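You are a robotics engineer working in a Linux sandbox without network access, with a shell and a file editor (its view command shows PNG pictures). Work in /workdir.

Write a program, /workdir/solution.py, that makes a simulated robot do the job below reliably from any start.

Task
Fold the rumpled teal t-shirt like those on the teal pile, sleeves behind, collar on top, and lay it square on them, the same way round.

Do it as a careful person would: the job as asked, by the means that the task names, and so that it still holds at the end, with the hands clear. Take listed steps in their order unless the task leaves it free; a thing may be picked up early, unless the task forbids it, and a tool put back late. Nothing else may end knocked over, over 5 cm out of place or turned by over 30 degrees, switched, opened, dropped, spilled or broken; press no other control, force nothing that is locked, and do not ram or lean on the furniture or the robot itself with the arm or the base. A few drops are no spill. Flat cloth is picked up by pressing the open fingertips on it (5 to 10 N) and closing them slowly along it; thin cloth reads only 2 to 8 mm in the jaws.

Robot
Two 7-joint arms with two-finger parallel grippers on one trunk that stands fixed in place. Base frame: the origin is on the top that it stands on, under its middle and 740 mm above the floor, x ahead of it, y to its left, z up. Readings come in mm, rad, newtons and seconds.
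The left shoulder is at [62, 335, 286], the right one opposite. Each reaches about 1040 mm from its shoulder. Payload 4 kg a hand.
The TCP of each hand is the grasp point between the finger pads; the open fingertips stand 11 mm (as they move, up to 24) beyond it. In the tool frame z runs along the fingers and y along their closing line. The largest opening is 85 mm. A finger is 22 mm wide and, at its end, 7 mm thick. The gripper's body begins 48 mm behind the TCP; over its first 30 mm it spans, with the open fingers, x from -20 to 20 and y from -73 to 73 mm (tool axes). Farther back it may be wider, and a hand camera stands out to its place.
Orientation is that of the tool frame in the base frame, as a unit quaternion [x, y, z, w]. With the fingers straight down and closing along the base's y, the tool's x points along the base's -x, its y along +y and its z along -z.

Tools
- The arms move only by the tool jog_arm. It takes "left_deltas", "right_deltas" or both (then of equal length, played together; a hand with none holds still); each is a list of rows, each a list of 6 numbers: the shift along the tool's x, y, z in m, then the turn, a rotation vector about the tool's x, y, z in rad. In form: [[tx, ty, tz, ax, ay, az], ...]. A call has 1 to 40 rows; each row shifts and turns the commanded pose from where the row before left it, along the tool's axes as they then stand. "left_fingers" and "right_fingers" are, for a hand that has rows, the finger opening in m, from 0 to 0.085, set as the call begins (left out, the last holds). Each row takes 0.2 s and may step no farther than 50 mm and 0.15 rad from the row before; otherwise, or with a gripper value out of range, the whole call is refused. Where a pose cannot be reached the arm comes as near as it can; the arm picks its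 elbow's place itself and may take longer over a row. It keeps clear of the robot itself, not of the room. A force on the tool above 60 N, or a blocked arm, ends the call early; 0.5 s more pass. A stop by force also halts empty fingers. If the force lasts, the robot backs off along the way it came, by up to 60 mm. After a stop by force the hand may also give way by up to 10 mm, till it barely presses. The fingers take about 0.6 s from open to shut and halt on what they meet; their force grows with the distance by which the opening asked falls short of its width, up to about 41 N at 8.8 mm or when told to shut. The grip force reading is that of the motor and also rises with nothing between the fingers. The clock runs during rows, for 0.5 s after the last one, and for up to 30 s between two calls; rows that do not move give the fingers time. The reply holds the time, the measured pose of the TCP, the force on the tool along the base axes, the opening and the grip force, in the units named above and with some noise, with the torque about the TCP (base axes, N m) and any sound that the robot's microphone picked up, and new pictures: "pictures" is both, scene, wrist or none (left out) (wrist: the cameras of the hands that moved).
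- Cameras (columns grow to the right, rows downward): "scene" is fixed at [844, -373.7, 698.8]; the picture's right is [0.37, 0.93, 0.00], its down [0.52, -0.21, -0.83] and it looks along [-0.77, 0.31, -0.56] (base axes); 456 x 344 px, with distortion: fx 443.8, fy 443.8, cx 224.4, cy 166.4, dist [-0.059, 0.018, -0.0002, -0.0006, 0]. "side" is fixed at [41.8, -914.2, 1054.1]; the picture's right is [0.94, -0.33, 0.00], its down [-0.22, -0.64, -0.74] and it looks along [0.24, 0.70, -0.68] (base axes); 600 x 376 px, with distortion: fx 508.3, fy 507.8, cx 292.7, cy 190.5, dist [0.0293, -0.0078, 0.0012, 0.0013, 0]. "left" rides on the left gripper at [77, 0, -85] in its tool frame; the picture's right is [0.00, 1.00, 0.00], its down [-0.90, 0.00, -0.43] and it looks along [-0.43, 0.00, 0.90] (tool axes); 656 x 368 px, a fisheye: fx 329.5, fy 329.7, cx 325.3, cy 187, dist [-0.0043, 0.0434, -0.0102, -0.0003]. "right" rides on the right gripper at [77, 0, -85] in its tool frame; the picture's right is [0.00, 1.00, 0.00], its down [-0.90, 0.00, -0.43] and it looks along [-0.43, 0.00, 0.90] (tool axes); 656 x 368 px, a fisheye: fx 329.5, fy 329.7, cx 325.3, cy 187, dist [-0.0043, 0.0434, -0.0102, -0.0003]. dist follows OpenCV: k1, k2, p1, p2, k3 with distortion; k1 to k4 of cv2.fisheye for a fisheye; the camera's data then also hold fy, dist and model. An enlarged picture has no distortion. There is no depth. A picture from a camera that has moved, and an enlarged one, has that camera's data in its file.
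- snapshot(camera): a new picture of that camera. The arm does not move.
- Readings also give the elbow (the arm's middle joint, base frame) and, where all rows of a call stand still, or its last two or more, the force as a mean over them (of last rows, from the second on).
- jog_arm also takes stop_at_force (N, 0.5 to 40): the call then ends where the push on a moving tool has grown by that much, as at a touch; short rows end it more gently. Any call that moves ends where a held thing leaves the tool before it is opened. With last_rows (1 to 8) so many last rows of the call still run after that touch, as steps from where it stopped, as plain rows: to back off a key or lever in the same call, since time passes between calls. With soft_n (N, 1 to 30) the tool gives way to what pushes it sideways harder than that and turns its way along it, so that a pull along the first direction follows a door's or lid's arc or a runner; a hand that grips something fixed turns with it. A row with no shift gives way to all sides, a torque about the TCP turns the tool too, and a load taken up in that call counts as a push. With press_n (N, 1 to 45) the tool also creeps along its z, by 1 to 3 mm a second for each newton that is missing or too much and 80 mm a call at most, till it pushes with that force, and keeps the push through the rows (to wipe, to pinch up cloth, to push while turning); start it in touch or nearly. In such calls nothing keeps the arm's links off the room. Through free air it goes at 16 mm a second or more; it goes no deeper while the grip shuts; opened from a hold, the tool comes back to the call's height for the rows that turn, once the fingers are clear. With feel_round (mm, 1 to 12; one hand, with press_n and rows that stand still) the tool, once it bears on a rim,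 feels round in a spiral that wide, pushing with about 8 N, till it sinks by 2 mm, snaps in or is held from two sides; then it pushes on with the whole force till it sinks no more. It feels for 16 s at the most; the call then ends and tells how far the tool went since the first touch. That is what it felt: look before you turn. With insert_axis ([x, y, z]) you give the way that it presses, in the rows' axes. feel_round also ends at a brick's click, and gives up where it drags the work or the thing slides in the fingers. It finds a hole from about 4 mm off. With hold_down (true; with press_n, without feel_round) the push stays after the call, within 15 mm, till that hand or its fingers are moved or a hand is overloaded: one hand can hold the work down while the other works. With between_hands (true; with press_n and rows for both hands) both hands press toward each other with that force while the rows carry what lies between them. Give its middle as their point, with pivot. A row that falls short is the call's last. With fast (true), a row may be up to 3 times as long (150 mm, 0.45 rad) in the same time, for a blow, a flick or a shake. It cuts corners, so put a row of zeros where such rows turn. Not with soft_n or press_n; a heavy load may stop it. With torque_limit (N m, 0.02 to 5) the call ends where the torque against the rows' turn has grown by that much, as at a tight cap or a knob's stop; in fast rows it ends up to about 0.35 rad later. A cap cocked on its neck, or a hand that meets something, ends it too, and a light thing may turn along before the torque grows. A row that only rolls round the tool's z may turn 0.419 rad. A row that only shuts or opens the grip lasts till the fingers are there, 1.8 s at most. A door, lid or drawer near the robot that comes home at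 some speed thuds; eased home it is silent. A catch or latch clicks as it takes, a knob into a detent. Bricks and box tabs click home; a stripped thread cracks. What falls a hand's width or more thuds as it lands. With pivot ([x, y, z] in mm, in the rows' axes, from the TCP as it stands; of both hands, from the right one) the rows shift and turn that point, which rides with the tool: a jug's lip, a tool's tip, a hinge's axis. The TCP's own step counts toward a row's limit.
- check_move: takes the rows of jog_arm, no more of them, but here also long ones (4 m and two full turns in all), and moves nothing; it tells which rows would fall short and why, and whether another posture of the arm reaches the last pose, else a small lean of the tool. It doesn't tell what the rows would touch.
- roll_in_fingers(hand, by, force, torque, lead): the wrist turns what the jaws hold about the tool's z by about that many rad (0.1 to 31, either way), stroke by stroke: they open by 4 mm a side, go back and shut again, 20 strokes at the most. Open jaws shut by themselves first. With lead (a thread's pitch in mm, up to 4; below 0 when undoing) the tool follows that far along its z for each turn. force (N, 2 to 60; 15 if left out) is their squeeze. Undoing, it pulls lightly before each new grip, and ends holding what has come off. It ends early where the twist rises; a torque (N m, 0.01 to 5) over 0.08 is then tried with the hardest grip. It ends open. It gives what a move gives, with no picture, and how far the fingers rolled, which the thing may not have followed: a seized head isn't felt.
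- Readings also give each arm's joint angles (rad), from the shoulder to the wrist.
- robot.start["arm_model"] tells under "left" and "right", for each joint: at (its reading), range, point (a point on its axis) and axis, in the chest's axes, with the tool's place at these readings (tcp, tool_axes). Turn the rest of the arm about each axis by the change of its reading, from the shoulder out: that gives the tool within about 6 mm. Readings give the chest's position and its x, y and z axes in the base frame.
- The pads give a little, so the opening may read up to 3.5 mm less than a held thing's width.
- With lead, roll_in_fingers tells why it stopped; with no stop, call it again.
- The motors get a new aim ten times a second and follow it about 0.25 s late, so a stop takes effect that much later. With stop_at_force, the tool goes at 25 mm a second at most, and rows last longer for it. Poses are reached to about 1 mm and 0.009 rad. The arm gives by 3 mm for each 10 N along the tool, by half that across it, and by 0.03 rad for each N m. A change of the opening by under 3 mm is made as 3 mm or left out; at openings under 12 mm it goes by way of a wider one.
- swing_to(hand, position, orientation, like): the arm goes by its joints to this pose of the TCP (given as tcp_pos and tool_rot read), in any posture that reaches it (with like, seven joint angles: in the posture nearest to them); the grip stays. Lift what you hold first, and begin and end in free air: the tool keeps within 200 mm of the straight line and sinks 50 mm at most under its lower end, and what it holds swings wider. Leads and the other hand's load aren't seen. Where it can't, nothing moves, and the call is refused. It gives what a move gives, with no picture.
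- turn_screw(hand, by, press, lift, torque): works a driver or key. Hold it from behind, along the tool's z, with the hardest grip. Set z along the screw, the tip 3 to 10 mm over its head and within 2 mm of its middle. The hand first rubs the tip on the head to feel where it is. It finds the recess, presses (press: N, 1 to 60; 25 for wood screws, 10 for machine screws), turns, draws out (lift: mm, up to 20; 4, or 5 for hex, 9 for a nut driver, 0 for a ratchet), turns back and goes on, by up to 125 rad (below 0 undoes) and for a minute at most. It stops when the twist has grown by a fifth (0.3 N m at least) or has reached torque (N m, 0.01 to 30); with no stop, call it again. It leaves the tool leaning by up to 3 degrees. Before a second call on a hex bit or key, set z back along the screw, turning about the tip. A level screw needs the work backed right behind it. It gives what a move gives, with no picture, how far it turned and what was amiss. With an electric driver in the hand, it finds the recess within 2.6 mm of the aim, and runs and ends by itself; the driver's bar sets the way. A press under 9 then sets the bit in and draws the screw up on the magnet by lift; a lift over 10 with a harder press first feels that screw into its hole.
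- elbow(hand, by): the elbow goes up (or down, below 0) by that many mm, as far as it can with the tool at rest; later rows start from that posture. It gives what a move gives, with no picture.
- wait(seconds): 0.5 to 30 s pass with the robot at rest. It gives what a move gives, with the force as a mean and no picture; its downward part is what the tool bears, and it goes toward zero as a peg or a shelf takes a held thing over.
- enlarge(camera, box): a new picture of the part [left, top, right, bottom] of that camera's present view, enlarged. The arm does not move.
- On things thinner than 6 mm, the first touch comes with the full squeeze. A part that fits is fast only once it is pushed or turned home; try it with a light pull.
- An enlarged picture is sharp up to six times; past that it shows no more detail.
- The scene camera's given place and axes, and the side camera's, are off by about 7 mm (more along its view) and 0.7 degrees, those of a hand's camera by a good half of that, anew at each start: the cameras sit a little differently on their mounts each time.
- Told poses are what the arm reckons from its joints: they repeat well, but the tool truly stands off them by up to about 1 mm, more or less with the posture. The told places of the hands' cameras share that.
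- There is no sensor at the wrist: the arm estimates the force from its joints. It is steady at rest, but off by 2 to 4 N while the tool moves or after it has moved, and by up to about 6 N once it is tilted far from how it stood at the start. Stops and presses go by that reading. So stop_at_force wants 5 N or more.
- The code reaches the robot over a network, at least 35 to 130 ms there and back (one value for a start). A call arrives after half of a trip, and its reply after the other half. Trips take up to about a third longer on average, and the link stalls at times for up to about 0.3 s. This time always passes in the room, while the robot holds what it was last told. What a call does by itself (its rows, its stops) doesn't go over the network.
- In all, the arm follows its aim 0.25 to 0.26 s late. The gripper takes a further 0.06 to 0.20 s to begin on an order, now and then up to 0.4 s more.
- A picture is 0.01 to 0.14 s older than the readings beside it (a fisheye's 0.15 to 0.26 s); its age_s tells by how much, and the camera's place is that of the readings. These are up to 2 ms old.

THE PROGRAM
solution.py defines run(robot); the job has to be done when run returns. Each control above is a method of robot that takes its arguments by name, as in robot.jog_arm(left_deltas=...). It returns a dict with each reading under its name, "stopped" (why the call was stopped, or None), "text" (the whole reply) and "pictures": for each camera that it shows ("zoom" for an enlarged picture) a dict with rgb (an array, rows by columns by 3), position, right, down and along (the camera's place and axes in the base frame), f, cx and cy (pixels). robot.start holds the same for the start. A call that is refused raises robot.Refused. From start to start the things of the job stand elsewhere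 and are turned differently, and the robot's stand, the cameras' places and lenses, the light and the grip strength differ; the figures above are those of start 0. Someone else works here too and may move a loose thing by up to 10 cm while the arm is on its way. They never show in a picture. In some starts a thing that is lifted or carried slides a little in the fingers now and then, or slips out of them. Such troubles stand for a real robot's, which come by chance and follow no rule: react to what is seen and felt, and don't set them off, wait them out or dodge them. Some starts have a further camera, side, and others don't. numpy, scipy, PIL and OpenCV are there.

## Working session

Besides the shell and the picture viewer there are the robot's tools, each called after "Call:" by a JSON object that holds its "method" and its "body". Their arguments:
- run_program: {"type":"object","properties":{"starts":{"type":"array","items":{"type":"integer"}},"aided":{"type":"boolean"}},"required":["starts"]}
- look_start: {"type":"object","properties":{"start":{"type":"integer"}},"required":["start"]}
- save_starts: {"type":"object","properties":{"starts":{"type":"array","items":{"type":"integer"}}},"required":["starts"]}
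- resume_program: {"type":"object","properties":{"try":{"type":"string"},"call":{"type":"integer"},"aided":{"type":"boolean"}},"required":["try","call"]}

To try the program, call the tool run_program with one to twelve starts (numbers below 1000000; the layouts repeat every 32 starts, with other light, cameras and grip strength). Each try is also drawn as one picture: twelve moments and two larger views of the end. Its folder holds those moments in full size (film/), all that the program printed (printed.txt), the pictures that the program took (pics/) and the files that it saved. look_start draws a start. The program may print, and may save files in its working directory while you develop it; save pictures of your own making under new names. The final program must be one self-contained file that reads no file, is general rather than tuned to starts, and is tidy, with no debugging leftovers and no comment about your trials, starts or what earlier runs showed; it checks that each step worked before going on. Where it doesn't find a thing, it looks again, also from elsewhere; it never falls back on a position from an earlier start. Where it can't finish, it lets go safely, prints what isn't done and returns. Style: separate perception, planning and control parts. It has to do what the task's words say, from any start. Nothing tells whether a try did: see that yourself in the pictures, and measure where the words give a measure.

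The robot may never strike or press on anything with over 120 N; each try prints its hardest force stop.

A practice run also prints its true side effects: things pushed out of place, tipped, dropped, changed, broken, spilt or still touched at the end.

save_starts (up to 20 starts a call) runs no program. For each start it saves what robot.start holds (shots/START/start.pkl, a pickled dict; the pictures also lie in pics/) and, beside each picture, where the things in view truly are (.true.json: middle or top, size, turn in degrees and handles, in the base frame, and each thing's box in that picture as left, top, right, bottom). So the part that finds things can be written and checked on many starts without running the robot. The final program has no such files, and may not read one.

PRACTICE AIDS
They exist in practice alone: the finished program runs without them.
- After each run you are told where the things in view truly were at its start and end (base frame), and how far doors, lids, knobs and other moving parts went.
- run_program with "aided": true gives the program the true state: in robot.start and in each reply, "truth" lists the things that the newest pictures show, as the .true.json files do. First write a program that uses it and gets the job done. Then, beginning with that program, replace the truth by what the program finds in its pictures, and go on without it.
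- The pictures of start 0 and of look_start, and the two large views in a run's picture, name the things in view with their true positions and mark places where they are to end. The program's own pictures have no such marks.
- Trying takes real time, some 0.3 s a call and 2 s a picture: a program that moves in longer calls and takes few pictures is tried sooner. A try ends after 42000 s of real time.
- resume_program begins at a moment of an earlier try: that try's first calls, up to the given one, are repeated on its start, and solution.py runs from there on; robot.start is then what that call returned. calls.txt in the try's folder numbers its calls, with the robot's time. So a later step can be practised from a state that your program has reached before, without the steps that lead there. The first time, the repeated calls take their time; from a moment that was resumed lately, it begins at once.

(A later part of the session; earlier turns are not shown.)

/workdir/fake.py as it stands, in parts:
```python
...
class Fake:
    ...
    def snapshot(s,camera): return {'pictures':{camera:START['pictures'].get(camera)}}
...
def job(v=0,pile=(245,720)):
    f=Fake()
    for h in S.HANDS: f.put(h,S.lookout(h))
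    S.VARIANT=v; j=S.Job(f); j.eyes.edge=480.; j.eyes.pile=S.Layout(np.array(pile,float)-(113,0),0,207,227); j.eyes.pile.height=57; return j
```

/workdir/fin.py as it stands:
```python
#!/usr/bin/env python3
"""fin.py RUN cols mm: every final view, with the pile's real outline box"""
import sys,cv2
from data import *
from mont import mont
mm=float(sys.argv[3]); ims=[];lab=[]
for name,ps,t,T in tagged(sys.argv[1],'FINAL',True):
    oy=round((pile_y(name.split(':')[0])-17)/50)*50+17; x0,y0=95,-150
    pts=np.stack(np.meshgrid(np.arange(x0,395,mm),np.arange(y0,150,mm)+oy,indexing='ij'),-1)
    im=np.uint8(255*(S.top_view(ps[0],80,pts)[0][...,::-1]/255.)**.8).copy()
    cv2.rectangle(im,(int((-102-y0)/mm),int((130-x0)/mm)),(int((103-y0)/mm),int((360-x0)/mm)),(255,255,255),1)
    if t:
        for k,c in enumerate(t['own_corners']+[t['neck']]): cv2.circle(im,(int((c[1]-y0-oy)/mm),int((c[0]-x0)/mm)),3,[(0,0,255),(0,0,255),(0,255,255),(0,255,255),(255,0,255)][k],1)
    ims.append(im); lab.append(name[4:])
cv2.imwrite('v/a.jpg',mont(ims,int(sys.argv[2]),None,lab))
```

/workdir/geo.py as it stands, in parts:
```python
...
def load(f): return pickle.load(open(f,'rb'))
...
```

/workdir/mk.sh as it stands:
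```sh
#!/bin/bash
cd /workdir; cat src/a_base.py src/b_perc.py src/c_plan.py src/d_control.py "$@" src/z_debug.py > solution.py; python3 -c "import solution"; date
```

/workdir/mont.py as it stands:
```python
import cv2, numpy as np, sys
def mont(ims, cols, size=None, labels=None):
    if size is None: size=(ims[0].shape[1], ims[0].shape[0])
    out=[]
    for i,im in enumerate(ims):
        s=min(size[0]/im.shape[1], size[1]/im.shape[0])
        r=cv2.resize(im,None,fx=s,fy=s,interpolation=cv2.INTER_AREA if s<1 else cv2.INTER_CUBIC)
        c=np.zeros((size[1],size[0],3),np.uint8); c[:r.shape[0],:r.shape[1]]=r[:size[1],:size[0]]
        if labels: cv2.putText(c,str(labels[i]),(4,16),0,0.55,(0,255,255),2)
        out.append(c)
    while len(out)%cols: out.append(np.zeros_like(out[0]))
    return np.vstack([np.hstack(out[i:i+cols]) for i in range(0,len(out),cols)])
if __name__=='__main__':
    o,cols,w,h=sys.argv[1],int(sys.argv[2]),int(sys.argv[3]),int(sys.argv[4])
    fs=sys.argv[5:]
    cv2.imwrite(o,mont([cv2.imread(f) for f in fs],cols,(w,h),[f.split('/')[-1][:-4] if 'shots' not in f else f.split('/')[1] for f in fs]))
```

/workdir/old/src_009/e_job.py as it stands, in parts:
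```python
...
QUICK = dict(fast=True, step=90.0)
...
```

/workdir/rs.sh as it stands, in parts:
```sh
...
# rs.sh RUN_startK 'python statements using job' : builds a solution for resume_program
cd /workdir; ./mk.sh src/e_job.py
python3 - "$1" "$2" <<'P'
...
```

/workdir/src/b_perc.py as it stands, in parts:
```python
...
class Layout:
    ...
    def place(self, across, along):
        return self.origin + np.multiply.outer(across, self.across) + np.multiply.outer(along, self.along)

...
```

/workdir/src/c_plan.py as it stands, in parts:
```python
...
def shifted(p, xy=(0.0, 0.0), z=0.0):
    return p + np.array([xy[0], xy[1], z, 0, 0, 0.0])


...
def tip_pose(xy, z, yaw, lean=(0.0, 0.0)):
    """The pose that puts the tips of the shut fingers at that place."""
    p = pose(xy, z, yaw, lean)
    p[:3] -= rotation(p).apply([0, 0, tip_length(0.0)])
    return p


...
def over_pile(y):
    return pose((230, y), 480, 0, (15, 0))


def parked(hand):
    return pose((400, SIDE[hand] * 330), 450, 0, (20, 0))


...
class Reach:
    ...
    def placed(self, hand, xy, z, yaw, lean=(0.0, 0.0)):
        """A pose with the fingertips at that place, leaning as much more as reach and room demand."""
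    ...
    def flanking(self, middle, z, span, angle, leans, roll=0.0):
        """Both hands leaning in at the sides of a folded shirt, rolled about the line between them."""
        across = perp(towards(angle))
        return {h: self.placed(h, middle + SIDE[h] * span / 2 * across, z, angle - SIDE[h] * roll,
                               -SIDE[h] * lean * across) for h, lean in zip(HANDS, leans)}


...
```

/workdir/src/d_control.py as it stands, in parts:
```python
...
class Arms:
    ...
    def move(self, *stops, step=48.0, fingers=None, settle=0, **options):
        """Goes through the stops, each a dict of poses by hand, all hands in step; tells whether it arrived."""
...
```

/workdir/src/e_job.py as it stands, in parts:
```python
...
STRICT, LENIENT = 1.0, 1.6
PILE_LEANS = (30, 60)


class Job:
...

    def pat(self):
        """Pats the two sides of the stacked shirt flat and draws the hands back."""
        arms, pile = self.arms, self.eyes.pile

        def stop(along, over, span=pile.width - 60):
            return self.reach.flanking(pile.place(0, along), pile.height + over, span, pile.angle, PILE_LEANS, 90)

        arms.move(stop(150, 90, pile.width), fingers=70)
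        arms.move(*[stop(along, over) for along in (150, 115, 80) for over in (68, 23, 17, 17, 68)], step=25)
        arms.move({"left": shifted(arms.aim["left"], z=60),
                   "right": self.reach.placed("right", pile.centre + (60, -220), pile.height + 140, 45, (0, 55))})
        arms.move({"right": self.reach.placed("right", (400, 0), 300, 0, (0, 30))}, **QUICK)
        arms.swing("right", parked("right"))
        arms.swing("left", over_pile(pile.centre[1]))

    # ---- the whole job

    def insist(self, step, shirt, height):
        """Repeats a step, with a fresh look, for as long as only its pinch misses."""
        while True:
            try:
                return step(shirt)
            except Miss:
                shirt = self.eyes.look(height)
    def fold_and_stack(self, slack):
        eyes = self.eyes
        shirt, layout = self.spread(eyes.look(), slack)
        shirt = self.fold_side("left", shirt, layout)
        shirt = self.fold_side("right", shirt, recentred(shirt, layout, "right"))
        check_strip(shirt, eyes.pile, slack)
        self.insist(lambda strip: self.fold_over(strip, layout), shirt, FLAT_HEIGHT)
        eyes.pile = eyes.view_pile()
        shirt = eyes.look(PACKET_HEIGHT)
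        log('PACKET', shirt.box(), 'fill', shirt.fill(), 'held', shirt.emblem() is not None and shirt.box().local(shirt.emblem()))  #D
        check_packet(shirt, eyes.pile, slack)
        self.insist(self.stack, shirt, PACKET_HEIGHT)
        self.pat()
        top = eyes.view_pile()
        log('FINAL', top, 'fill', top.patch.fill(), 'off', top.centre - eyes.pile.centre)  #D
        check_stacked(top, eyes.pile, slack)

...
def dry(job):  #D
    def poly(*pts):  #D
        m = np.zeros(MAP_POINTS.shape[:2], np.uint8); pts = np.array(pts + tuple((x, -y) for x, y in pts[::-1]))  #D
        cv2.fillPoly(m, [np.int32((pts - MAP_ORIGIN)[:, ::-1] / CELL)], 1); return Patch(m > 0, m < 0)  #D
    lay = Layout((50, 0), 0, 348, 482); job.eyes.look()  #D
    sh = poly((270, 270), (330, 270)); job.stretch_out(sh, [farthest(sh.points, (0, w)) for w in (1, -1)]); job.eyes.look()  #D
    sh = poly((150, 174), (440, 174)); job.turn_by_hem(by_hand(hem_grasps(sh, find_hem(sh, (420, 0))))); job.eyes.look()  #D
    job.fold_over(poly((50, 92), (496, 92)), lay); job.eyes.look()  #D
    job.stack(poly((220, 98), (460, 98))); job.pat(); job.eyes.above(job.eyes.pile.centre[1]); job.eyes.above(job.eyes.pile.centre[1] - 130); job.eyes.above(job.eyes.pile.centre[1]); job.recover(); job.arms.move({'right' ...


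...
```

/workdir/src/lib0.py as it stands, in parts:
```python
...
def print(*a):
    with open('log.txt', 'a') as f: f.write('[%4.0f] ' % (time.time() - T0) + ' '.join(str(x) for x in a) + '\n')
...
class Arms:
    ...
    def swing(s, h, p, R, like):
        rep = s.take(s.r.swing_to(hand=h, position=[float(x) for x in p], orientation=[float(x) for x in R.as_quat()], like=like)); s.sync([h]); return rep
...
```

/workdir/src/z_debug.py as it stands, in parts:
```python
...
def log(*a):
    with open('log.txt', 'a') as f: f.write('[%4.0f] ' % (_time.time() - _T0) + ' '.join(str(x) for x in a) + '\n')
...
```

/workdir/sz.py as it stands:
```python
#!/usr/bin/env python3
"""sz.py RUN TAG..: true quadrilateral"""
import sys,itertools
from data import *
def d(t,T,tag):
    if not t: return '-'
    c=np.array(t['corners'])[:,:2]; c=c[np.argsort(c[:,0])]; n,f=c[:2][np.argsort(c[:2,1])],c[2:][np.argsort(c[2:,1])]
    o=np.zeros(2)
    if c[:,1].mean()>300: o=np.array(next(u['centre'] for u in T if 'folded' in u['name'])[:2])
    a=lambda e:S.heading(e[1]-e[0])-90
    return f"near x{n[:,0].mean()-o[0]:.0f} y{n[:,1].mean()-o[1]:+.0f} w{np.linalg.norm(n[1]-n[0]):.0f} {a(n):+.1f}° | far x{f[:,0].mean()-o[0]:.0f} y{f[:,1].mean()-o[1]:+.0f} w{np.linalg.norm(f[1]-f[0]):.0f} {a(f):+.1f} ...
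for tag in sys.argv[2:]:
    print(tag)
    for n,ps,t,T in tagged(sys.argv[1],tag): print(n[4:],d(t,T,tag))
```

View /workdir/runs/023_start0/film.png

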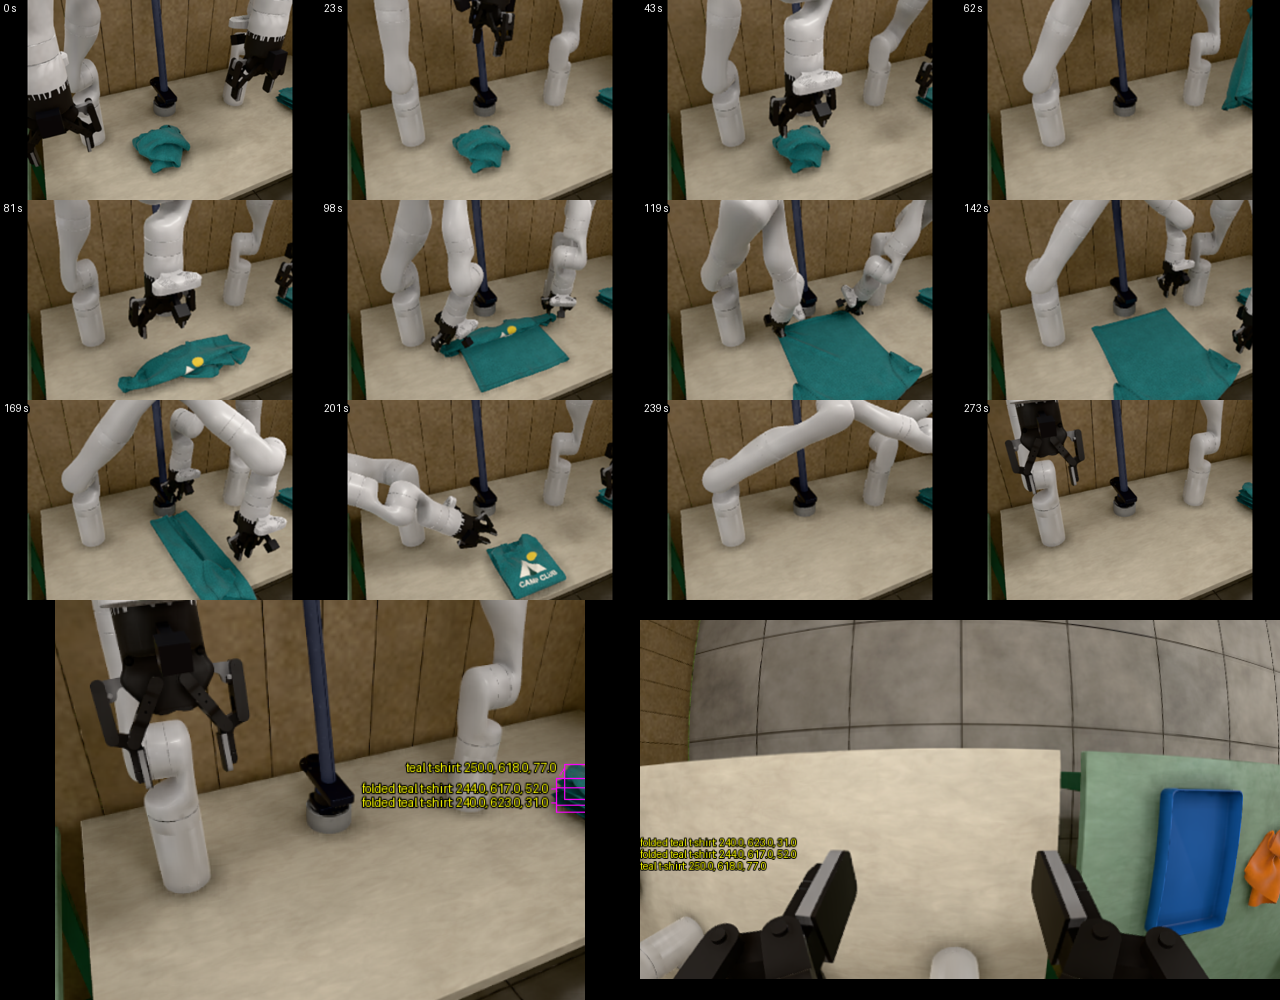

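```bash
cd /workdir && ./sz.py 023 PACKET FINAL; python3 - <<'E'
import pickle
d=pickle.load(open('runs/023_start0/c139.pkl','rb'))
for t in d['truth']: print(t)
E
```

```text
PACKET
0:113 near x234 y-4 w181 +0.3° | far x456 y-6 w187 -0.9° | axis -0.3° z46 c[355,-2,17] neck[261,3,12] hem x238
1:112 near x229 y-4 w183 +0.0° | far x453 y-12 w192 -4.2° | axis -2.0° z43 c[354,-8,15] neck[240,1,10] hem x234
2:112 near x236 y+15 w180 -2.2° | far x458 y+4 w181 +0.3° | axis -2.7° z47 c[347,8,14] neck[268,16,11] hem x240
3:114 near x222 y+10 w185 +2.2° | far x455 y+26 w182 +5.1° | axis +3.9° z45 c[351,18,16] neck[248,10,7] hem x227
4:113 near x228 y+12 w177 +3.2° | far x454 y+17 w190 +3.3° | axis +1.4° z46 c[352,13,16] neck[241,15,12] hem x235
5:113 near x240 y-0 w185 +1.5° | far x454 y+2 w186 +1.8° | axis +0.7° z47 c[351,4,15] neck[231,8,6] hem x243
6:112 near x228 y-2 w189 +0.0° | far x448 y-8 w185 -3.4° | axis -1.6° z50 c[350,-8,15] neck[244,0,6] hem x234
7:112 near x224 y+10 w174 +5.6° | far x456 y+28 w183 +2.8° | axis +4.4° z49 c[353,19,16] neck[242,24,26] hem x235
8:126 near x234 y-2 w176 +1.6° | far x456 y+4 w189 +0.6° | axis +1.7° z41 c[352,0,15] neck[243,6,20] hem x244
9:114 near x236 y-2 w174 -0.7° | far x452 y-2 w191 -3.9° | axis +0.1° z53 c[355,2,16] neck[255,5,28] hem x243
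10:113 near x228 y-8 w179 +2.9° | far x458 y+2 w181 +1.6° | axis +2.5° z45 c[353,2,15] neck[240,12,15] hem x237
11:113 near x228 y+6 w184 -0.9° | far x458 y+1 w180 -1.6° | axis -1.2° z41 c[356,1,15] neck[245,7,11] hem x230
FINAL
0:139 near x-106 y+0 w176 +2.9° | far x104 y-1 w190 +0.9° | axis -0.3° z103 c[6,1,77] neck[-107,4,73] hem x-114
1:138 near x-103 y-2 w177 +5.8° | far x106 y+5 w198 +0.9° | axis +1.9° z107 c[9,2,76] neck[-109,-4,81] hem x-112
2:138 near x-95 y-1 w194 +0.6° | far x116 y+4 w181 +4.1° | axis +1.5° z100 c[7,-1,75] neck[-87,-4,68] hem x-100
3:140 near x-110 y-4 w171 +3.7° | far x109 y-0 w181 +0.6° | axis +0.8° z103 c[8,-2,77] neck[-109,-8,76] hem x-113
4:139 near x-110 y+4 w181 -2.2° | far x105 y+6 w193 +0.0° | axis +0.5° z101 c[4,4,76] neck[-112,5,75] hem x-112
5:139 near x-122 y+0 w141 +4.1° | far x110 y+6 w191 +1.5° | axis +1.2° z95 c[8,5,75] neck[-116,14,65] hem x-98
6:138 near x-107 y-6 w202 +1.1° | far x104 y-0 w189 -1.5° | axis +1.5° z96 c[6,-2,76] neck[-111,-5,66] hem x-106
7:536 near x-109 y+12 w189 -0.6° | far x110 y+11 w182 -1.9° | axis -0.1° z96 c[7,12,76] neck[-109,7,64] hem x-94
8:152 near x-108 y-0 w191 +1.5° | far x105 y+11 w200 +1.1° | axis +3.1° z99 c[7,4,76] neck[-109,0,64] hem x-91
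9:140 near x-108 y-6 w180 +0.0° | far x108 y+2 w193 +0.3° | axis +2.0° z98 c[5,0,77] neck[-108,-2,83] hem x-108
10:139 near x-109 y+2 w167 +4.1° | far x110 y+4 w189 -1.8° | axis +0.5° z97 c[10,7,76] neck[-104,17,77] hem x-108
11:139 near x-101 y-4 w178 +1.3° | far x112 y+8 w187 +1.5° | axis +3.1° z99 c[13,-1,76] neck[-102,-1,68] hem x-106
{'name': 'teal t-shirt', 'centre': [250.0, 618.0, 77.0], 'corners': [[349.0, 521.0, 71.0], [346.0, 711.0, 76.0], [134.0, 705.0, 82.0], [143.0, 529.0, 73.0]], 'top_z': 103.0, 'own_corners': [[125.0, 586.0, 68.0], [135.0, 633.0, 73.0], [258.0, 675.0, 73.0], [281.0, 582.0, 71.0]], 'lies_open': 0.25, 'neck': [137.0, 621.0, 73.0]}
{'name': 'folded teal t-shirt', 'centre': [244.0, 617.0, 52.0], 'size': [215.0, 244.0, 21.0], 'yaw': 90.0, 'tilt': 0, 'foot_top_z': [41.0, 62.0]}
{'name': 'folded teal t-shirt', 'centre': [240.0, 623.0, 31.0], 'size': [215.0, 244.0, 21.0], 'yaw': 91.0, 'tilt': 0, 'foot_top_z': [19.0, 43.0]}
```

```bash
cd /workdir && ./fin.py 023 4 1.0 && python3 -c "
import cv2; im=cv2.imread('v/a.jpg'); print(im.shape)"; cat data.py; tail -40 runs/023_start0/calls.txt | cut -c1-150
```

```text
(1200, 1200, 3)
"""looks(run) -> list of (label, pictures(list, remounted), truth)"""
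import glob,pickle,re,ast,numpy as np,solution as S
def mounts(d):
    for l in open(d+'/log.txt'):
        if 'mount {' in l:
            m=ast.literal_eval(l[l.index('{'):]); return {h:np.array(v)/[1,1,1,1000,1000,1000] for h,v in m.items()}
    return {h:np.zeros(6) for h in S.HANDS}
def looks(run,first=15):
    out=[]
    for d in sorted([d for r in run.split(',') for d in glob.glob(f'runs/{r}' if 'start' in r else f'runs/{r}*')],key=lambda s:(s[:8],len(s),s)):
        M=mounts(d); last=-5
        for f in sorted(glob.glob(d+'/c*.pkl')):
            n=int(f[-7:-4])
            if n<first: continue
            D=pickle.load(open(f,'rb'))
            ps=[S.remounted(p,M[c]) for c,p in D['pictures'].items() if c in M]
            if not ps: continue
            t=next((t for t in D['truth'] or [] if t['name']=='teal t-shirt'),None)
            if n==last+1: out[-1][1].extend(ps); out[-1][2]=out[-1][2] or t
            else: out.append([d[5:8]+'/'+d.split('start')[-1]+':%d'%n,ps,t,D['truth']])
            last=n
    return out

def pile_y(k):
    r,n=k.split('/')
    for l in open(f'runs/{r}_start{n}/log.txt'):
        m=re.search(r'pile \(array\(\[ *([-\d.]+) *, *([-\d.]+)',l)
        if m: return float(m.group(2))
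    return 617

def tagged(run,tag,every=False):
    import itertools
    out=[]
    for k,G in itertools.groupby(looks(run,0),lambda l:l[0].split(':')[0]):
        L=list(G); r,s=k.split('/'); n=0; seen=set()
        for l in open(f'runs/{r}_start{s}/log.txt'):
            m=re.search(r'#(\d+) ',l)
            if m: n=int(m.group(1))
            if re.search(tag,l):
                c=[x for x in L if int(x[0].split(':')[1])<=n+1]
                if c and c[-1][0] not in seen: out.append(c[-1]); seen.add(c[-1][0])
                if not every: break
    return out
100 181.9 s jog_arm
101 189.9 s jog_arm
102 190.9 s jog_arm
103 192.3 s jog_arm
104 201.0 s swing_to
105 209.6 s swing_to
106 212.4 s jog_arm
107 212.4 s snapshot
108 214.3 s jog_arm
109 214.3 s snapshot
110 216.1 s jog_arm
111 216.2 s snapshot
112 219.3 s jog_arm
113 219.4 s snapshot
114 219.4 s snapshot
115 221.3 s jog_arm
116 224.2 s swing_to
117 225.7 s jog_arm
118 226.9 s jog_arm
119 228.0 s jog_arm
120 229.0 s jog_arm
121 230.4 s jog_arm
122 231.8 s jog_arm
123 234.7 s jog_arm
124 239.5 s jog_arm
125 242.4 s jog_arm
126 243.5 s jog_arm
127 244.8 s jog_arm
128 248.0 s jog_arm
129 254.0 s jog_arm
130 256.1 s jog_arm
131 257.8 s jog_arm
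132 260.9 s swing_to
133 267.9 s swing_to
134 269.0 s jog_arm
135 269.1 s snapshot
136 270.8 s jog_arm
137 270.9 s snapshot
138 272.6 s jog_arm
139 272.7 s snapshot
```

View /workdir/v/a.jpg

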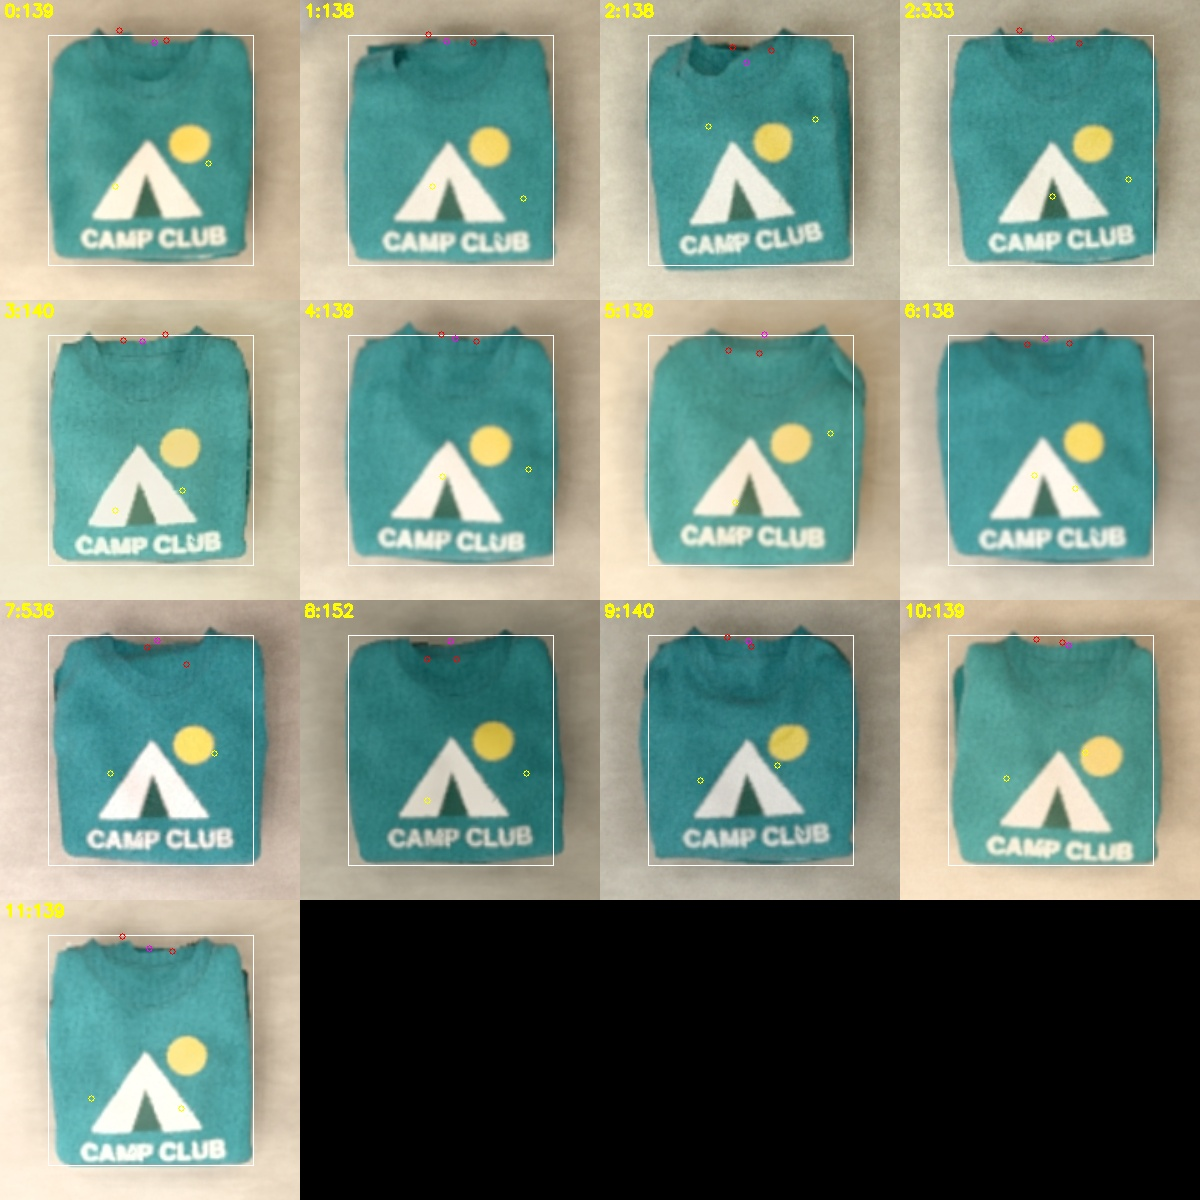

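```bash
cd /workdir && python3 - <<'E'
p='src/e_job.py'; s=open(p).read()
old=s[s.index('    def pat(self):'):s.index('        arms.move({"left": shifted(arms.aim["left"], z=60),')]
new='''    def pat(self):
        """Pats the stacked shirt flat, along its sides and then its middle, and draws the hands back."""
        arms, pile = self.arms, self.eyes.pile

        def stop(along, over, span):
            return self.reach.flanking(pile.place(0, along), pile.height + over, span, pile.angle, PILE_LEANS, 90)

        arms.move(stop(150, 90, pile.width), fingers=70)
        log('PAT0'); arms.robot.snapshot(camera='left')  #D
        for span, places in ((pile.width - 60, (150, 115, 80)), (60, (75, 115, 160))):
            arms.move(*[stop(along, over, span) for along in places for over in (68, 23, 17, 17, 68)], step=25)
            log('PAT'); arms.robot.snapshot(camera='left')  #D
'''
s=s.replace(old,new)
s=s.replace('''{"left": shifted(arms.aim["left"], z=60),''','''{"left": shifted(arms.aim["left"], 40 * pile.across, 60),''')
open(p,'w').write(s)
E
./mk.sh src/e_job.py; cat t3.py | head -40; for y in 517 717; do python3 t3.py 0 $y 2>&1 | tail -12 | cut -c1-200; done
```

```text
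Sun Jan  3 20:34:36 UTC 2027
import sys; sys.path.insert(0,'/workdir')
import fake, solution as S
S.DRY=False; S.BOTH_HALVES=1
j=fake.job(int(sys.argv[1]),(245,float(sys.argv[2]))); j.eyes.look=lambda:j.eyes.pictures_from({h: S.lookout(h) for h in S.HANDS}); S.dry(j)
52 rows 1 l [230. 517. 480.] q[-52 -14   8  88 -11  98  58] r [ 400. -330.  450.] q[  0 -11   0  93   0  78   0] gap 500 pole 176 
53 rows 4 l [230. 517. 580.] q[-52 -17   9  73 -14 103  56] r [ 400. -330.  550.] q[ 0 -7  0 71  0 96  0] gap 484 pole 159 
54 rows 6 l [440. 200. 320.] q[-22  22 -59  88  19  81 -38] r [ 440. -200.  320.] q[-22  22 -59  88  19  81 -38] gap 276 pole 173 
55 rows 6 r [ 245. -560.  550.] q[  7 -17  47  72   2 102  42] gap 339 pole 260 
56 rows 12 l [196. 517. 138.] q[-12   8  48 139 -10  36  67] gap 573 pole 248 
57 rows 9 l [196. 517.  48.] q[-31  29  31 141 -35  24  93] gap 578 pole 262 
58 rows 3 l [196. 517.  48.] q[-31  29  31 141 -35  24  93] gap 578 pole 262 
59 rows 1 l [196. 517.  48.] q[-31  29  31 141 -35  24  93] gap 578 pole 262 
60 rows 19 l [ 300. -290.  640.] q[ 64  29 -16  22  12  83 -11] gap 198 pole 130 
61 rows 15 l [300. 270.  45.] q[ 14  27   0 141   0  15  17] gap 207 pole 133 
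62 rows 1 l [300. 270.  45.] q[ 14  27   0 141   0  15  17] gap 555 pole 262 
63 rows 4 l [300. 270. 145.] q[ 14   9   1 133   0  40  16] gap 550 pole 262 
52 rows 1 l [230. 717. 480.] q[-80  13  -4  62 -14 101  73] r [ 400. -330.  450.] q[  0 -11   0  93   0  78   0] gap 574 pole 254 
53 rows 4 l [230. 717. 580.] q[-81   9  -4  49 -17 106  71] r [ 400. -330.  550.] q[ 0 -7  0 71  0 96  0] gap 574 pole 254 
54 rows 6 l [440. 200. 320.] q[-22  22 -59  88  19  81 -38] r [ 440. -200.  320.] q[-22  22 -59  88  19  81 -38] gap 276 pole 173 
55 rows 6 r [ 245. -560.  550.] q[  7 -17  47  72   2 102  42] gap 339 pole 260 
56 rows 16 l [196. 717. 138.] q[-44  29  38 109 -23  50  93] gap 577 pole 261 
57 rows 9 l [196. 717.  48.] q[-50  38  30 114 -32  36 101] gap 577 pole 261 
58 rows 3 l [196. 717.  48.] q[-50  38  30 114 -32  36 101] gap 577 pole 261 
59 rows 1 l [196. 717.  48.] q[-50  38  30 114 -32  36 101] gap 577 pole 261 
60 rows 21 l [ 300. -290.  640.] q[ 59  31 -40  22  31  85 -15] gap 198 pole 142 
61 rows 15 l [300. 270.  45.] q[  1  28 -16 140  28  17 -13] gap 207 pole 148 
62 rows 1 l [300. 270.  45.] q[  1  28 -16 140  28  17 -13] gap 555 pole 262 
63 rows 4 l [300. 270. 145.] q[-17  12 -36 132  10  41   4] gap 550 pole 262 
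```

```bash
cd /workdir && for y in 517 717; do python3 t3.py 0 $y 2>&1 | sed -n '38,50p' | cut -c1-220; done
```

```text
38 rows 4 l [286.  72.  27.] q[  5  42 -34 139 -10  -7 -20] r [286. -72.  27.] q[  5  42 -34 139 -10  -7 -20] gap 59 pole 223 
39 rows 12 l [382.  74. 281.] q[-32  19 -63 109 -13  49 -19] r [378. -83. 272.] q[-56  54 -88 125  -3  24 -15] gap 65 pole 226 
40 rows 18 l [329. 588. 281.] q[-87  39 -56  80   7  94  34] r [325. 431. 272.] q[ 43  49 -36  77 -19   5 -38] gap 113 pole 220 
41 rows 11 l [194. 591. 102.] q[-102   48  -49  106   20   68   46] r [190. 428.  93.] q[ 49  67 -45  92 -13 -27 -37] gap 86 pole 176 
42 rows 1 l [194. 591. 102.] q[-102   48  -49  106   20   68   46] r [190. 428.  93.] q[ 49  67 -45  92 -13 -27 -37] gap 86 pole 176 
43 rows 3 l [194. 636. 166.] q[-103   45  -51   94   17   82   49] r [190. 383. 157.] q[ 45  57 -47 102 -16 -26 -38] gap 53 pole 151 
44 rows 13 l [282. 632. 168.] q[-100   62  -76   87   32   90  112] r [282. 393. 159.] q[ 47  53 -29  93  29 -17   4] gap 62 pole 158 
45 rows 27 l [212. 602. 146.] q[-111   61  -77  100   34   85  113] r [212. 423. 137.] q[ 61  53 -19  93  18 -22   6] gap 68 pole 152 
46 rows 27 l [292. 559. 146.] q[-99  60 -76 101  31  78 104] r [292. 466. 137.] q[ 50  62 -32  77  30  -9   5] gap 48 pole 139 
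47 rows 7 l [292. 599. 206.] q[-100   57  -79   90   28   90  108] r [306. 278. 211.] q[ 24  44 -48 106  12  -7 -16] gap 80 pole 207 
48 rows 4 r [400. -12. 321.] q[-20  21 -62  98  -6  53 -34] gap 219 pole 256 
49 rows 3 l [230. 517. 480.] q[-54 -13   7  88 -12  98  59] gap 498 pole 174 
50 rows 4 l [230. 387. 480.] q[-53 -27  -7  94 -14 101  43] gap 430 pole 106 
38 rows 4 l [286.  72.  27.] q[  5  42 -34 139 -10  -7 -20] r [286. -72.  27.] q[  5  42 -34 139 -10  -7 -20] gap 59 pole 223 
39 rows 12 l [382.  74. 281.] q[-32  19 -63 109 -13  49 -19] r [378. -83. 272.] q[-56  54 -88 125  -3  24 -15] gap 65 pole 226 
40 rows 24 l [327. 785. 282.] q[-82  53 -49  44  19 107  48] r [324. 630. 268.] q[ 66  74 -22  23 -16  19 -48] gap 110 pole 133 
41 rows 11 l [194. 791. 102.] q[-95  65 -45  60  26  96  58] r [190. 628.  93.] q[ 77  79 -12  34 -15   8 -60] gap 36 pole 77 
42 rows 1 l [194. 791. 102.] q[-95  65 -45  60  26  96  58] r [190. 628.  93.] q[ 77  79 -12  34 -15   8 -60] gap 36 pole 77 
43 rows 3 l [194. 836. 166.] q[-91  64 -44  43  26 108  63] r [190. 583. 157.] q[ 74  66 -15  53 -17   2 -57] gap 28 pole 96 
44 rows 13 l [281. 831. 168.] q[-86  69 -62  39  38 110 139] r [282. 593. 159.] q[ 60  76 -42  39  29  15  14] gap 38 pole 101 
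45 rows 27 l [212. 802. 146.] q[-96  69 -63  52  37 107 139] r [212. 623. 137.] q[ 69  78 -35  34  31  14   5] gap 58 pole 116 
46 rows 27 l [292. 759. 146.] q[-90  67 -64  58  34 101 129] r [290. 664. 128.] q[  71  105 -150   15  101   10   54] gap 51 pole 98 
47 rows 8 l [292. 799. 206.] q[-88  65 -64  46  34 109 134] r [306. 478. 211.] q[  53  104 -145   67  139   74  -49] gap 80 pole 149 
48 rows 6 r [400. -12. 321.] q[   3   85 -148   98   82  117 -106] gap 162 pole 214 
49 rows 3 l [230. 717. 480.] q[-80  13  -5  62 -14 101  73] gap 574 pole 254 
50 rows 4 l [230. 587. 480.] q[-79  -4  -7  81 -15  99  69] gap 543 pole 225 
```

```bash
cd /workdir && python3 - <<'E'
p='src/e_job.py'; s=open(p).read()
old=s[s.index('    def pat(self):'):s.index('    # ---- the whole job')]
new='''    def pat_sides(self):
        """Pats the two sides of the stacked shirt flat and draws the hands back."""
        arms, pile = self.arms, self.eyes.pile

        def stop(along, over, span=pile.width - 60):
            return self.reach.flanking(pile.place(0, along), pile.height + over, span, pile.angle, PILE_LEANS, 90)

        arms.move(stop(150, 90, pile.width), fingers=70)
        log('PAT0'); arms.robot.snapshot(camera='left')  #D
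        arms.move(*[stop(along, over) for along in (150, 115, 80) for over in PAT_HEIGHTS], step=25)
        log('PAT1'); arms.robot.snapshot(camera='left')  #D
        arms.move({"left": shifted(arms.aim["left"], z=60),
                   "right": self.reach.placed("right", pile.centre + (60, -220), pile.height + 140, 45, (0, 55))})
        arms.move({"right": self.reach.placed("right", (400, 0), 300, 0, (0, 30))}, **QUICK)
        arms.swing("right", parked("right"))
        arms.swing("left", over_pile(pile.centre[1]))

    def pat_middle(self):
        """Pats the middle of the stacked shirt flat with the left hand."""
        pile = self.eyes.pile

        def stop(along, over):
            return {"left": tip_pose(pile.place(0, along), pile.height + over - 6, pile.angle)}

        self.arms.move(stop(180, 90), fingers=60, **QUICK)
        self.arms.move(*[stop(along, over) for along in (180, 145, 110, 75) for over in PAT_HEIGHTS], step=25)

'''
s=s.replace(old,new)
s=s.replace("        self.pat()\n","        self.pat_sides()\n        self.pat_middle()\n")
s=s.replace("job.pat();","job.pat_sides(); job.pat_middle();")
s=s.replace("PILE_LEANS = (30, 60)\n","PILE_LEANS = (30, 60)\nPAT_HEIGHTS = (68, 23, 17, 17, 68)\n")
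open(p,'w').write(s)
E
./mk.sh src/e_job.py; for y in 517 717; do python3 t3.py 0 $y 2>&1 | sed -n '45,53p' | cut -c1-220; done
```

```text
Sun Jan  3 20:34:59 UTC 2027
45 rows 27 l [212. 602. 146.] q[-111   61  -77  100   34   85  113] r [212. 423. 137.] q[ 61  53 -19  93  18 -22   6] gap 68 pole 152 
46 rows 7 l [212. 602. 206.] q[-112   56  -81   96   29   91  114] r [306. 278. 211.] q[ 25  44 -47 106  14  -7 -18] gap 89 pole 175 
47 rows 4 r [400. -12. 321.] q[-21  22 -64  98  -4  53 -36] gap 219 pole 255 
48 rows 4 l [312. 517. 165.] q[-46  13 -10 122   3  45  33] gap 507 pole 184 
49 rows 35 l [207. 517. 143.] q[-60   7  -9 136   2  37  50] gap 576 pole 254 
50 rows 6 l [230. 517. 480.] q[-68 -13  -2  88 -14  99  63] gap 483 pole 161 
51 rows 4 l [230. 387. 480.] q[-67 -27 -11  94 -18 104  51] gap 397 pole 72 
52 rows 4 l [230. 517. 480.] q[-67 -13  -1  88 -14  99  62] gap 441 pole 116 
53 rows 1 l [230. 517. 480.] q[-67 -13  -1  88 -14  99  62] r [ 400. -330.  450.] q[  0 -11   0  93   0  78   0] gap 489 pole 166 
45 rows 27 l [212. 802. 146.] q[-96  69 -63  52  37 107 139] r [212. 623. 137.] q[ 69  78 -35  34  31  14   5] gap 58 pole 116 
46 rows 7 l [212. 802. 206.] q[-96  64 -64  50  35 111 139] r [306. 478. 211.] q[ 51  57 -35  66  12  11 -23] gap 71 pole 130 
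47 rows 6 r [400. -12. 321.] q[-14  18 -52  98 -13  54 -28] gap 162 pole 223 
48 rows 4 l [312. 717. 165.] q[-61  29  -6  96   3  55  54] gap 575 pole 254 
49 rows 35 l [207. 717. 143.] q[-73  26  -6 107   3  47  66] gap 575 pole 254 
50 rows 6 l [230. 717. 480.] q[-83  13  -8  62 -13 101  72] gap 574 pole 254 
51 rows 4 l [230. 587. 480.] q[-82  -4 -10  81 -15  99  69] gap 543 pole 225 
52 rows 4 l [230. 717. 480.] q[-83  13  -8  62 -13 101  72] gap 574 pole 254 
53 rows 1 l [230. 717. 480.] q[-83  13  -8  62 -13 101  72] r [ 400. -330.  450.] q[  0 -11   0  93   0  78   0] gap 574 pole 254 
```

Call:
{"method": "run_program", "body": {"starts": [12,13,14,15,16,17,18,19,34,37,39,40], "aided": true}}

```text
start 12: the program ran to its end; ended at 295 s after 142 calls; force stops 0; side effects: none; picture: runs/024_start12/film.png
truly, at the start (base frame, mm): teal t-shirt middle [290.0, -109.0, 33.0], its own corners (two of the hem, then the upper outer ends) [[322.0, -69.0, 35.0], [328.0, -93.0, 1.0], [277.0, -147.0, 1.0], [283.0, 11.0, 11.0]], the middle of its top edge [228.0, -93.0, 2.0], 17% lying open
truly, at the end (base frame, mm): teal t-shirt middle [256.0, 616.0, 74.0], its own corners (two of the hem, then the upper outer ends) [[136.0, 596.0, 67.0], [138.0, 645.0, 69.0], [285.0, 630.0, 67.0], [297.0, 603.0, 67.0]], the middle of its top edge [136.0, 610.0, 66.0], 26% lying open; folded teal t-shirt middle [245.0, 617.0, 52.0], turned 90.0 degrees; folded teal t-shirt middle [240.0, 622.0, 31.0], turned 91.0 degrees

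start 13: the program ran to its end; ended at 288 s after 142 calls; force stops 0; side effects: none; picture: runs/024_start13/film.png
truly, at the start (base frame, mm): teal t-shirt middle [326.0, -21.0, 33.0], its own corners (two of the hem, then the upper outer ends) [[354.0, 22.0, 35.0], [362.0, -1.0, 1.0], [318.0, -61.0, 1.0], [306.0, 97.0, 11.0]], the middle of its top edge [263.0, -13.0, 2.0], 18% lying open
truly, at the end (base frame, mm): teal t-shirt middle [250.0, 718.0, 76.0], its own corners (two of the hem, then the upper outer ends) [[126.0, 686.0, 69.0], [137.0, 735.0, 71.0], [272.0, 767.0, 74.0], [291.0, 693.0, 78.0]], the middle of its top edge [132.0, 709.0, 71.0], 25% lying open; folded teal t-shirt middle [241.0, 714.0, 52.0], turned 91.0 degrees; folded teal t-shirt middle [236.0, 719.0, 31.0], turned 92.0 degrees

start 14: the program ran to its end; ended at 50 s after 22 calls; force stops 0; side effects: none; picture: runs/024_start14/film.png
truly, at the start (base frame, mm): teal t-shirt middle [208.0, -13.0, 33.0], its own corners (two of the hem, then the upper outer ends) [[214.0, 38.0, 35.0], [232.0, 21.0, 1.0], [217.0, -52.0, 1.0], [139.0, 86.0, 11.0]], the middle of its top edge [147.0, -32.0, 2.0], 18% lying open
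truly, at the end (base frame, mm): teal t-shirt middle [208.0, -13.0, 33.0], its own corners (two of the hem, then the upper outer ends) [[214.0, 38.0, 35.0], [232.0, 21.0, 1.0], [217.0, -52.0, 1.0], [139.0, 86.0, 11.0]], the middle of its top edge [147.0, -32.0, 2.0], 18% lying open
Not done: the teal t-shirt does not lie neatly folded on its pile (the table's edge was not found).

start 15: the program ran to its end; ended at 686 s after 327 calls; force stops 0; side effects: none; picture: runs/024_start15/film.png
truly, at the start (base frame, mm): teal t-shirt middle [283.0, 38.0, 33.0], its own corners (two of the hem, then the upper outer ends) [[308.0, 83.0, 35.0], [318.0, 60.0, 1.0], [276.0, -2.0, 1.0], [257.0, 155.0, 11.0]], the middle of its top edge [220.0, 43.0, 2.0], 17% lying open
truly, at the end (base frame, mm): teal t-shirt middle [255.0, 728.0, 75.0], its own corners (two of the hem, then the upper outer ends) [[139.0, 721.0, 69.0], [144.0, 747.0, 69.0], [300.0, 741.0, 67.0], [254.0, 682.0, 72.0]], the middle of its top edge [138.0, 730.0, 70.0], 26% lying open; folded teal t-shirt middle [243.0, 718.0, 52.0], turned 90.0 degrees; folded teal t-shirt middle [239.0, 724.0, 31.0], turned 91.0 degrees

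start 16: the program ran to its end; ended at 291 s after 142 calls; force stops 0; side effects: none; picture: runs/024_start16/film.png
truly, at the start (base frame, mm): teal t-shirt middle [312.0, -197.0, 33.0], its own corners (two of the hem, then the upper outer ends) [[332.0, -150.0, 35.0], [344.0, -171.0, 1.0], [311.0, -238.0, 1.0], [272.0, -84.0, 11.0]], the middle of its top edge [249.0, -200.0, 2.0], 18% lying open
truly, at the end (base frame, mm): teal t-shirt middle [251.0, 519.0, 74.0], its own corners (two of the hem, then the upper outer ends) [[129.0, 493.0, 70.0], [137.0, 533.0, 71.0], [257.0, 573.0, 71.0], [288.0, 505.0, 70.0]], the middle of its top edge [132.0, 509.0, 76.0], 26% lying open; folded teal t-shirt middle [243.0, 517.0, 52.0], turned 90.0 degrees; folded teal t-shirt middle [239.0, 523.0, 31.0], turned 91.0 degrees

start 17: the program ran to its end; ended at 318 s after 156 calls; force stops 0; side effects: none; picture: runs/024_start17/film.png
truly, at the start (base frame, mm): teal t-shirt middle [233.0, -34.0, 33.0], its own corners (two of the hem, then the upper outer ends) [[270.0, 3.0, 35.0], [273.0, -22.0, 1.0], [216.0, -71.0, 1.0], [239.0, 86.0, 11.0]], the middle of its top edge [174.0, -12.0, 2.0], 17% lying open
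truly, at the end (base frame, mm): teal t-shirt middle [257.0, 625.0, 75.0], its own corners (two of the hem, then the upper outer ends) [[140.0, 591.0, 66.0], [132.0, 661.0, 67.0], [279.0, 635.0, 67.0], [297.0, 593.0, 71.0]], the middle of its top edge [144.0, 625.0, 66.0], 26% lying open; folded teal t-shirt middle [245.0, 617.0, 52.0], turned 90.0 degrees; folded teal t-shirt middle [240.0, 622.0, 31.0], turned 91.0 degrees

start 18: the program ran to its end; ended at 1538 s after 724 calls; force stops 0; side effects: none; picture: runs/024_start18/film.png
truly, at the start (base frame, mm): teal t-shirt middle [257.0, -147.0, 33.0], its own corners (two of the hem, then the upper outer ends) [[265.0, -96.0, 35.0], [282.0, -114.0, 1.0], [265.0, -186.0, 1.0], [191.0, -46.0, 11.0]], the middle of its top edge [196.0, -164.0, 2.0], 18% lying open
truly, at the end (base frame, mm): teal t-shirt middle [187.0, 1.0, 14.0], its own corners (two of the hem, then the upper outer ends) [[349.0, 172.0, 2.0], [344.0, -179.0, 5.0], [224.0, -203.0, 21.0], [212.0, 165.0, 25.0]], the middle of its top edge [168.0, 12.0, 6.0], 52% lying open
Not done: the teal t-shirt does not lie neatly folded on its pile (the shirt could not be spread).

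start 19: the program ran to its end; ended at 292 s after 143 calls; force stops 0; side effects: none; picture: runs/024_start19/film.png
truly, at the start (base frame, mm): teal t-shirt middle [259.0, -57.0, 33.0], its own corners (two of the hem, then the upper outer ends) [[280.0, -10.0, 35.0], [292.0, -32.0, 1.0], [255.0, -97.0, 1.0], [223.0, 58.0, 11.0]], the middle of its top edge [195.0, -56.0, 2.0], 18% lying open
truly, at the end (base frame, mm): teal t-shirt middle [253.0, 617.0, 75.0], its own corners (two of the hem, then the upper outer ends) [[135.0, 574.0, 65.0], [140.0, 655.0, 67.0], [275.0, 669.0, 75.0], [257.0, 561.0, 71.0]], the middle of its top edge [130.0, 613.0, 64.0], 28% lying open; folded teal t-shirt middle [245.0, 617.0, 52.0], turned 90.0 degrees; folded teal t-shirt middle [240.0, 622.0, 31.0], turned 91.0 degrees

start 34: the program ran to its end; ended at 284 s after 143 calls; force stops 0; side effects: none; picture: runs/024_start34/film.png
truly, at the start (base frame, mm): teal t-shirt middle [246.0, -10.0, 33.0], its own corners (two of the hem, then the upper outer ends) [[266.0, 37.0, 35.0], [279.0, 16.0, 1.0], [245.0, -51.0, 1.0], [206.0, 103.0, 11.0]], the middle of its top edge [183.0, -13.0, 2.0], 17% lying open
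truly, at the end (base frame, mm): teal t-shirt middle [257.0, 723.0, 75.0], its own corners (two of the hem, then the upper outer ends) [[138.0, 701.0, 83.0], [145.0, 749.0, 69.0], [269.0, 712.0, 67.0], [304.0, 681.0, 70.0]], the middle of its top edge [147.0, 727.0, 77.0], 25% lying open; folded teal t-shirt middle [243.0, 717.0, 52.0], turned 90.0 degrees; folded teal t-shirt middle [238.0, 723.0, 31.0], turned 91.0 degrees

start 37: the program ran to its end; ended at 289 s after 142 calls; force stops 0; side effects: none; picture: runs/024_start37/film.png
truly, at the start (base frame, mm): teal t-shirt middle [323.0, -72.0, 33.0], its own corners (two of the hem, then the upper outer ends) [[339.0, -23.0, 35.0], [353.0, -43.0, 1.0], [325.0, -112.0, 1.0], [274.0, 38.0, 11.0]], the middle of its top edge [260.0, -79.0, 2.0], 18% lying open
truly, at the end (base frame, mm): teal t-shirt middle [253.0, 623.0, 75.0], its own corners (two of the hem, then the upper outer ends) [[137.0, 595.0, 67.0], [137.0, 665.0, 68.0], [277.0, 683.0, 70.0], [277.0, 585.0, 73.0]], the middle of its top edge [138.0, 632.0, 66.0], 27% lying open; folded teal t-shirt middle [245.0, 617.0, 52.0], turned 90.0 degrees; folded teal t-shirt middle [240.0, 622.0, 31.0], turned 91.0 degrees

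start 39: the program ran to its end; ended at 288 s after 143 calls; force stops 0; side effects: none; picture: runs/024_start39/film.png
truly, at the start (base frame, mm): teal t-shirt middle [270.0, -49.0, 33.0], its own corners (two of the hem, then the upper outer ends) [[289.0, -1.0, 35.0], [302.0, -23.0, 1.0], [270.0, -90.0, 1.0], [228.0, 63.0, 11.0]], the middle of its top edge [207.0, -53.0, 2.0], 18% lying open
truly, at the end (base frame, mm): teal t-shirt middle [252.0, 720.0, 75.0], its own corners (two of the hem, then the upper outer ends) [[146.0, 709.0, 66.0], [152.0, 749.0, 67.0], [258.0, 775.0, 80.0], [272.0, 702.0, 69.0]], the middle of its top edge [127.0, 723.0, 63.0], 28% lying open; folded teal t-shirt middle [245.0, 717.0, 52.0], turned 90.0 degrees; folded teal t-shirt middle [240.0, 722.0, 31.0], turned 91.0 degrees

start 40: the program ran to its end; ended at 312 s after 156 calls; force stops 0; side effects: none; picture: runs/024_start40/film.png
truly, at the start (base frame, mm): teal t-shirt middle [257.0, 18.0, 33.0], its own corners (two of the hem, then the upper outer ends) [[291.0, 57.0, 35.0], [296.0, 32.0, 1.0], [242.0, -20.0, 1.0], [256.0, 138.0, 11.0]], the middle of its top edge [197.0, 37.0, 2.0], 18% lying open
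truly, at the end (base frame, mm): teal t-shirt middle [252.0, 669.0, 75.0], its own corners (two of the hem, then the upper outer ends) [[132.0, 650.0, 67.0], [137.0, 683.0, 72.0], [278.0, 720.0, 71.0], [269.0, 628.0, 71.0]], the middle of its top edge [138.0, 669.0, 69.0], 26% lying open; folded teal t-shirt middle [244.0, 667.0, 52.0], turned 90.0 degrees; folded teal t-shirt middle [239.0, 672.0, 31.0], turned 91.0 degrees
```

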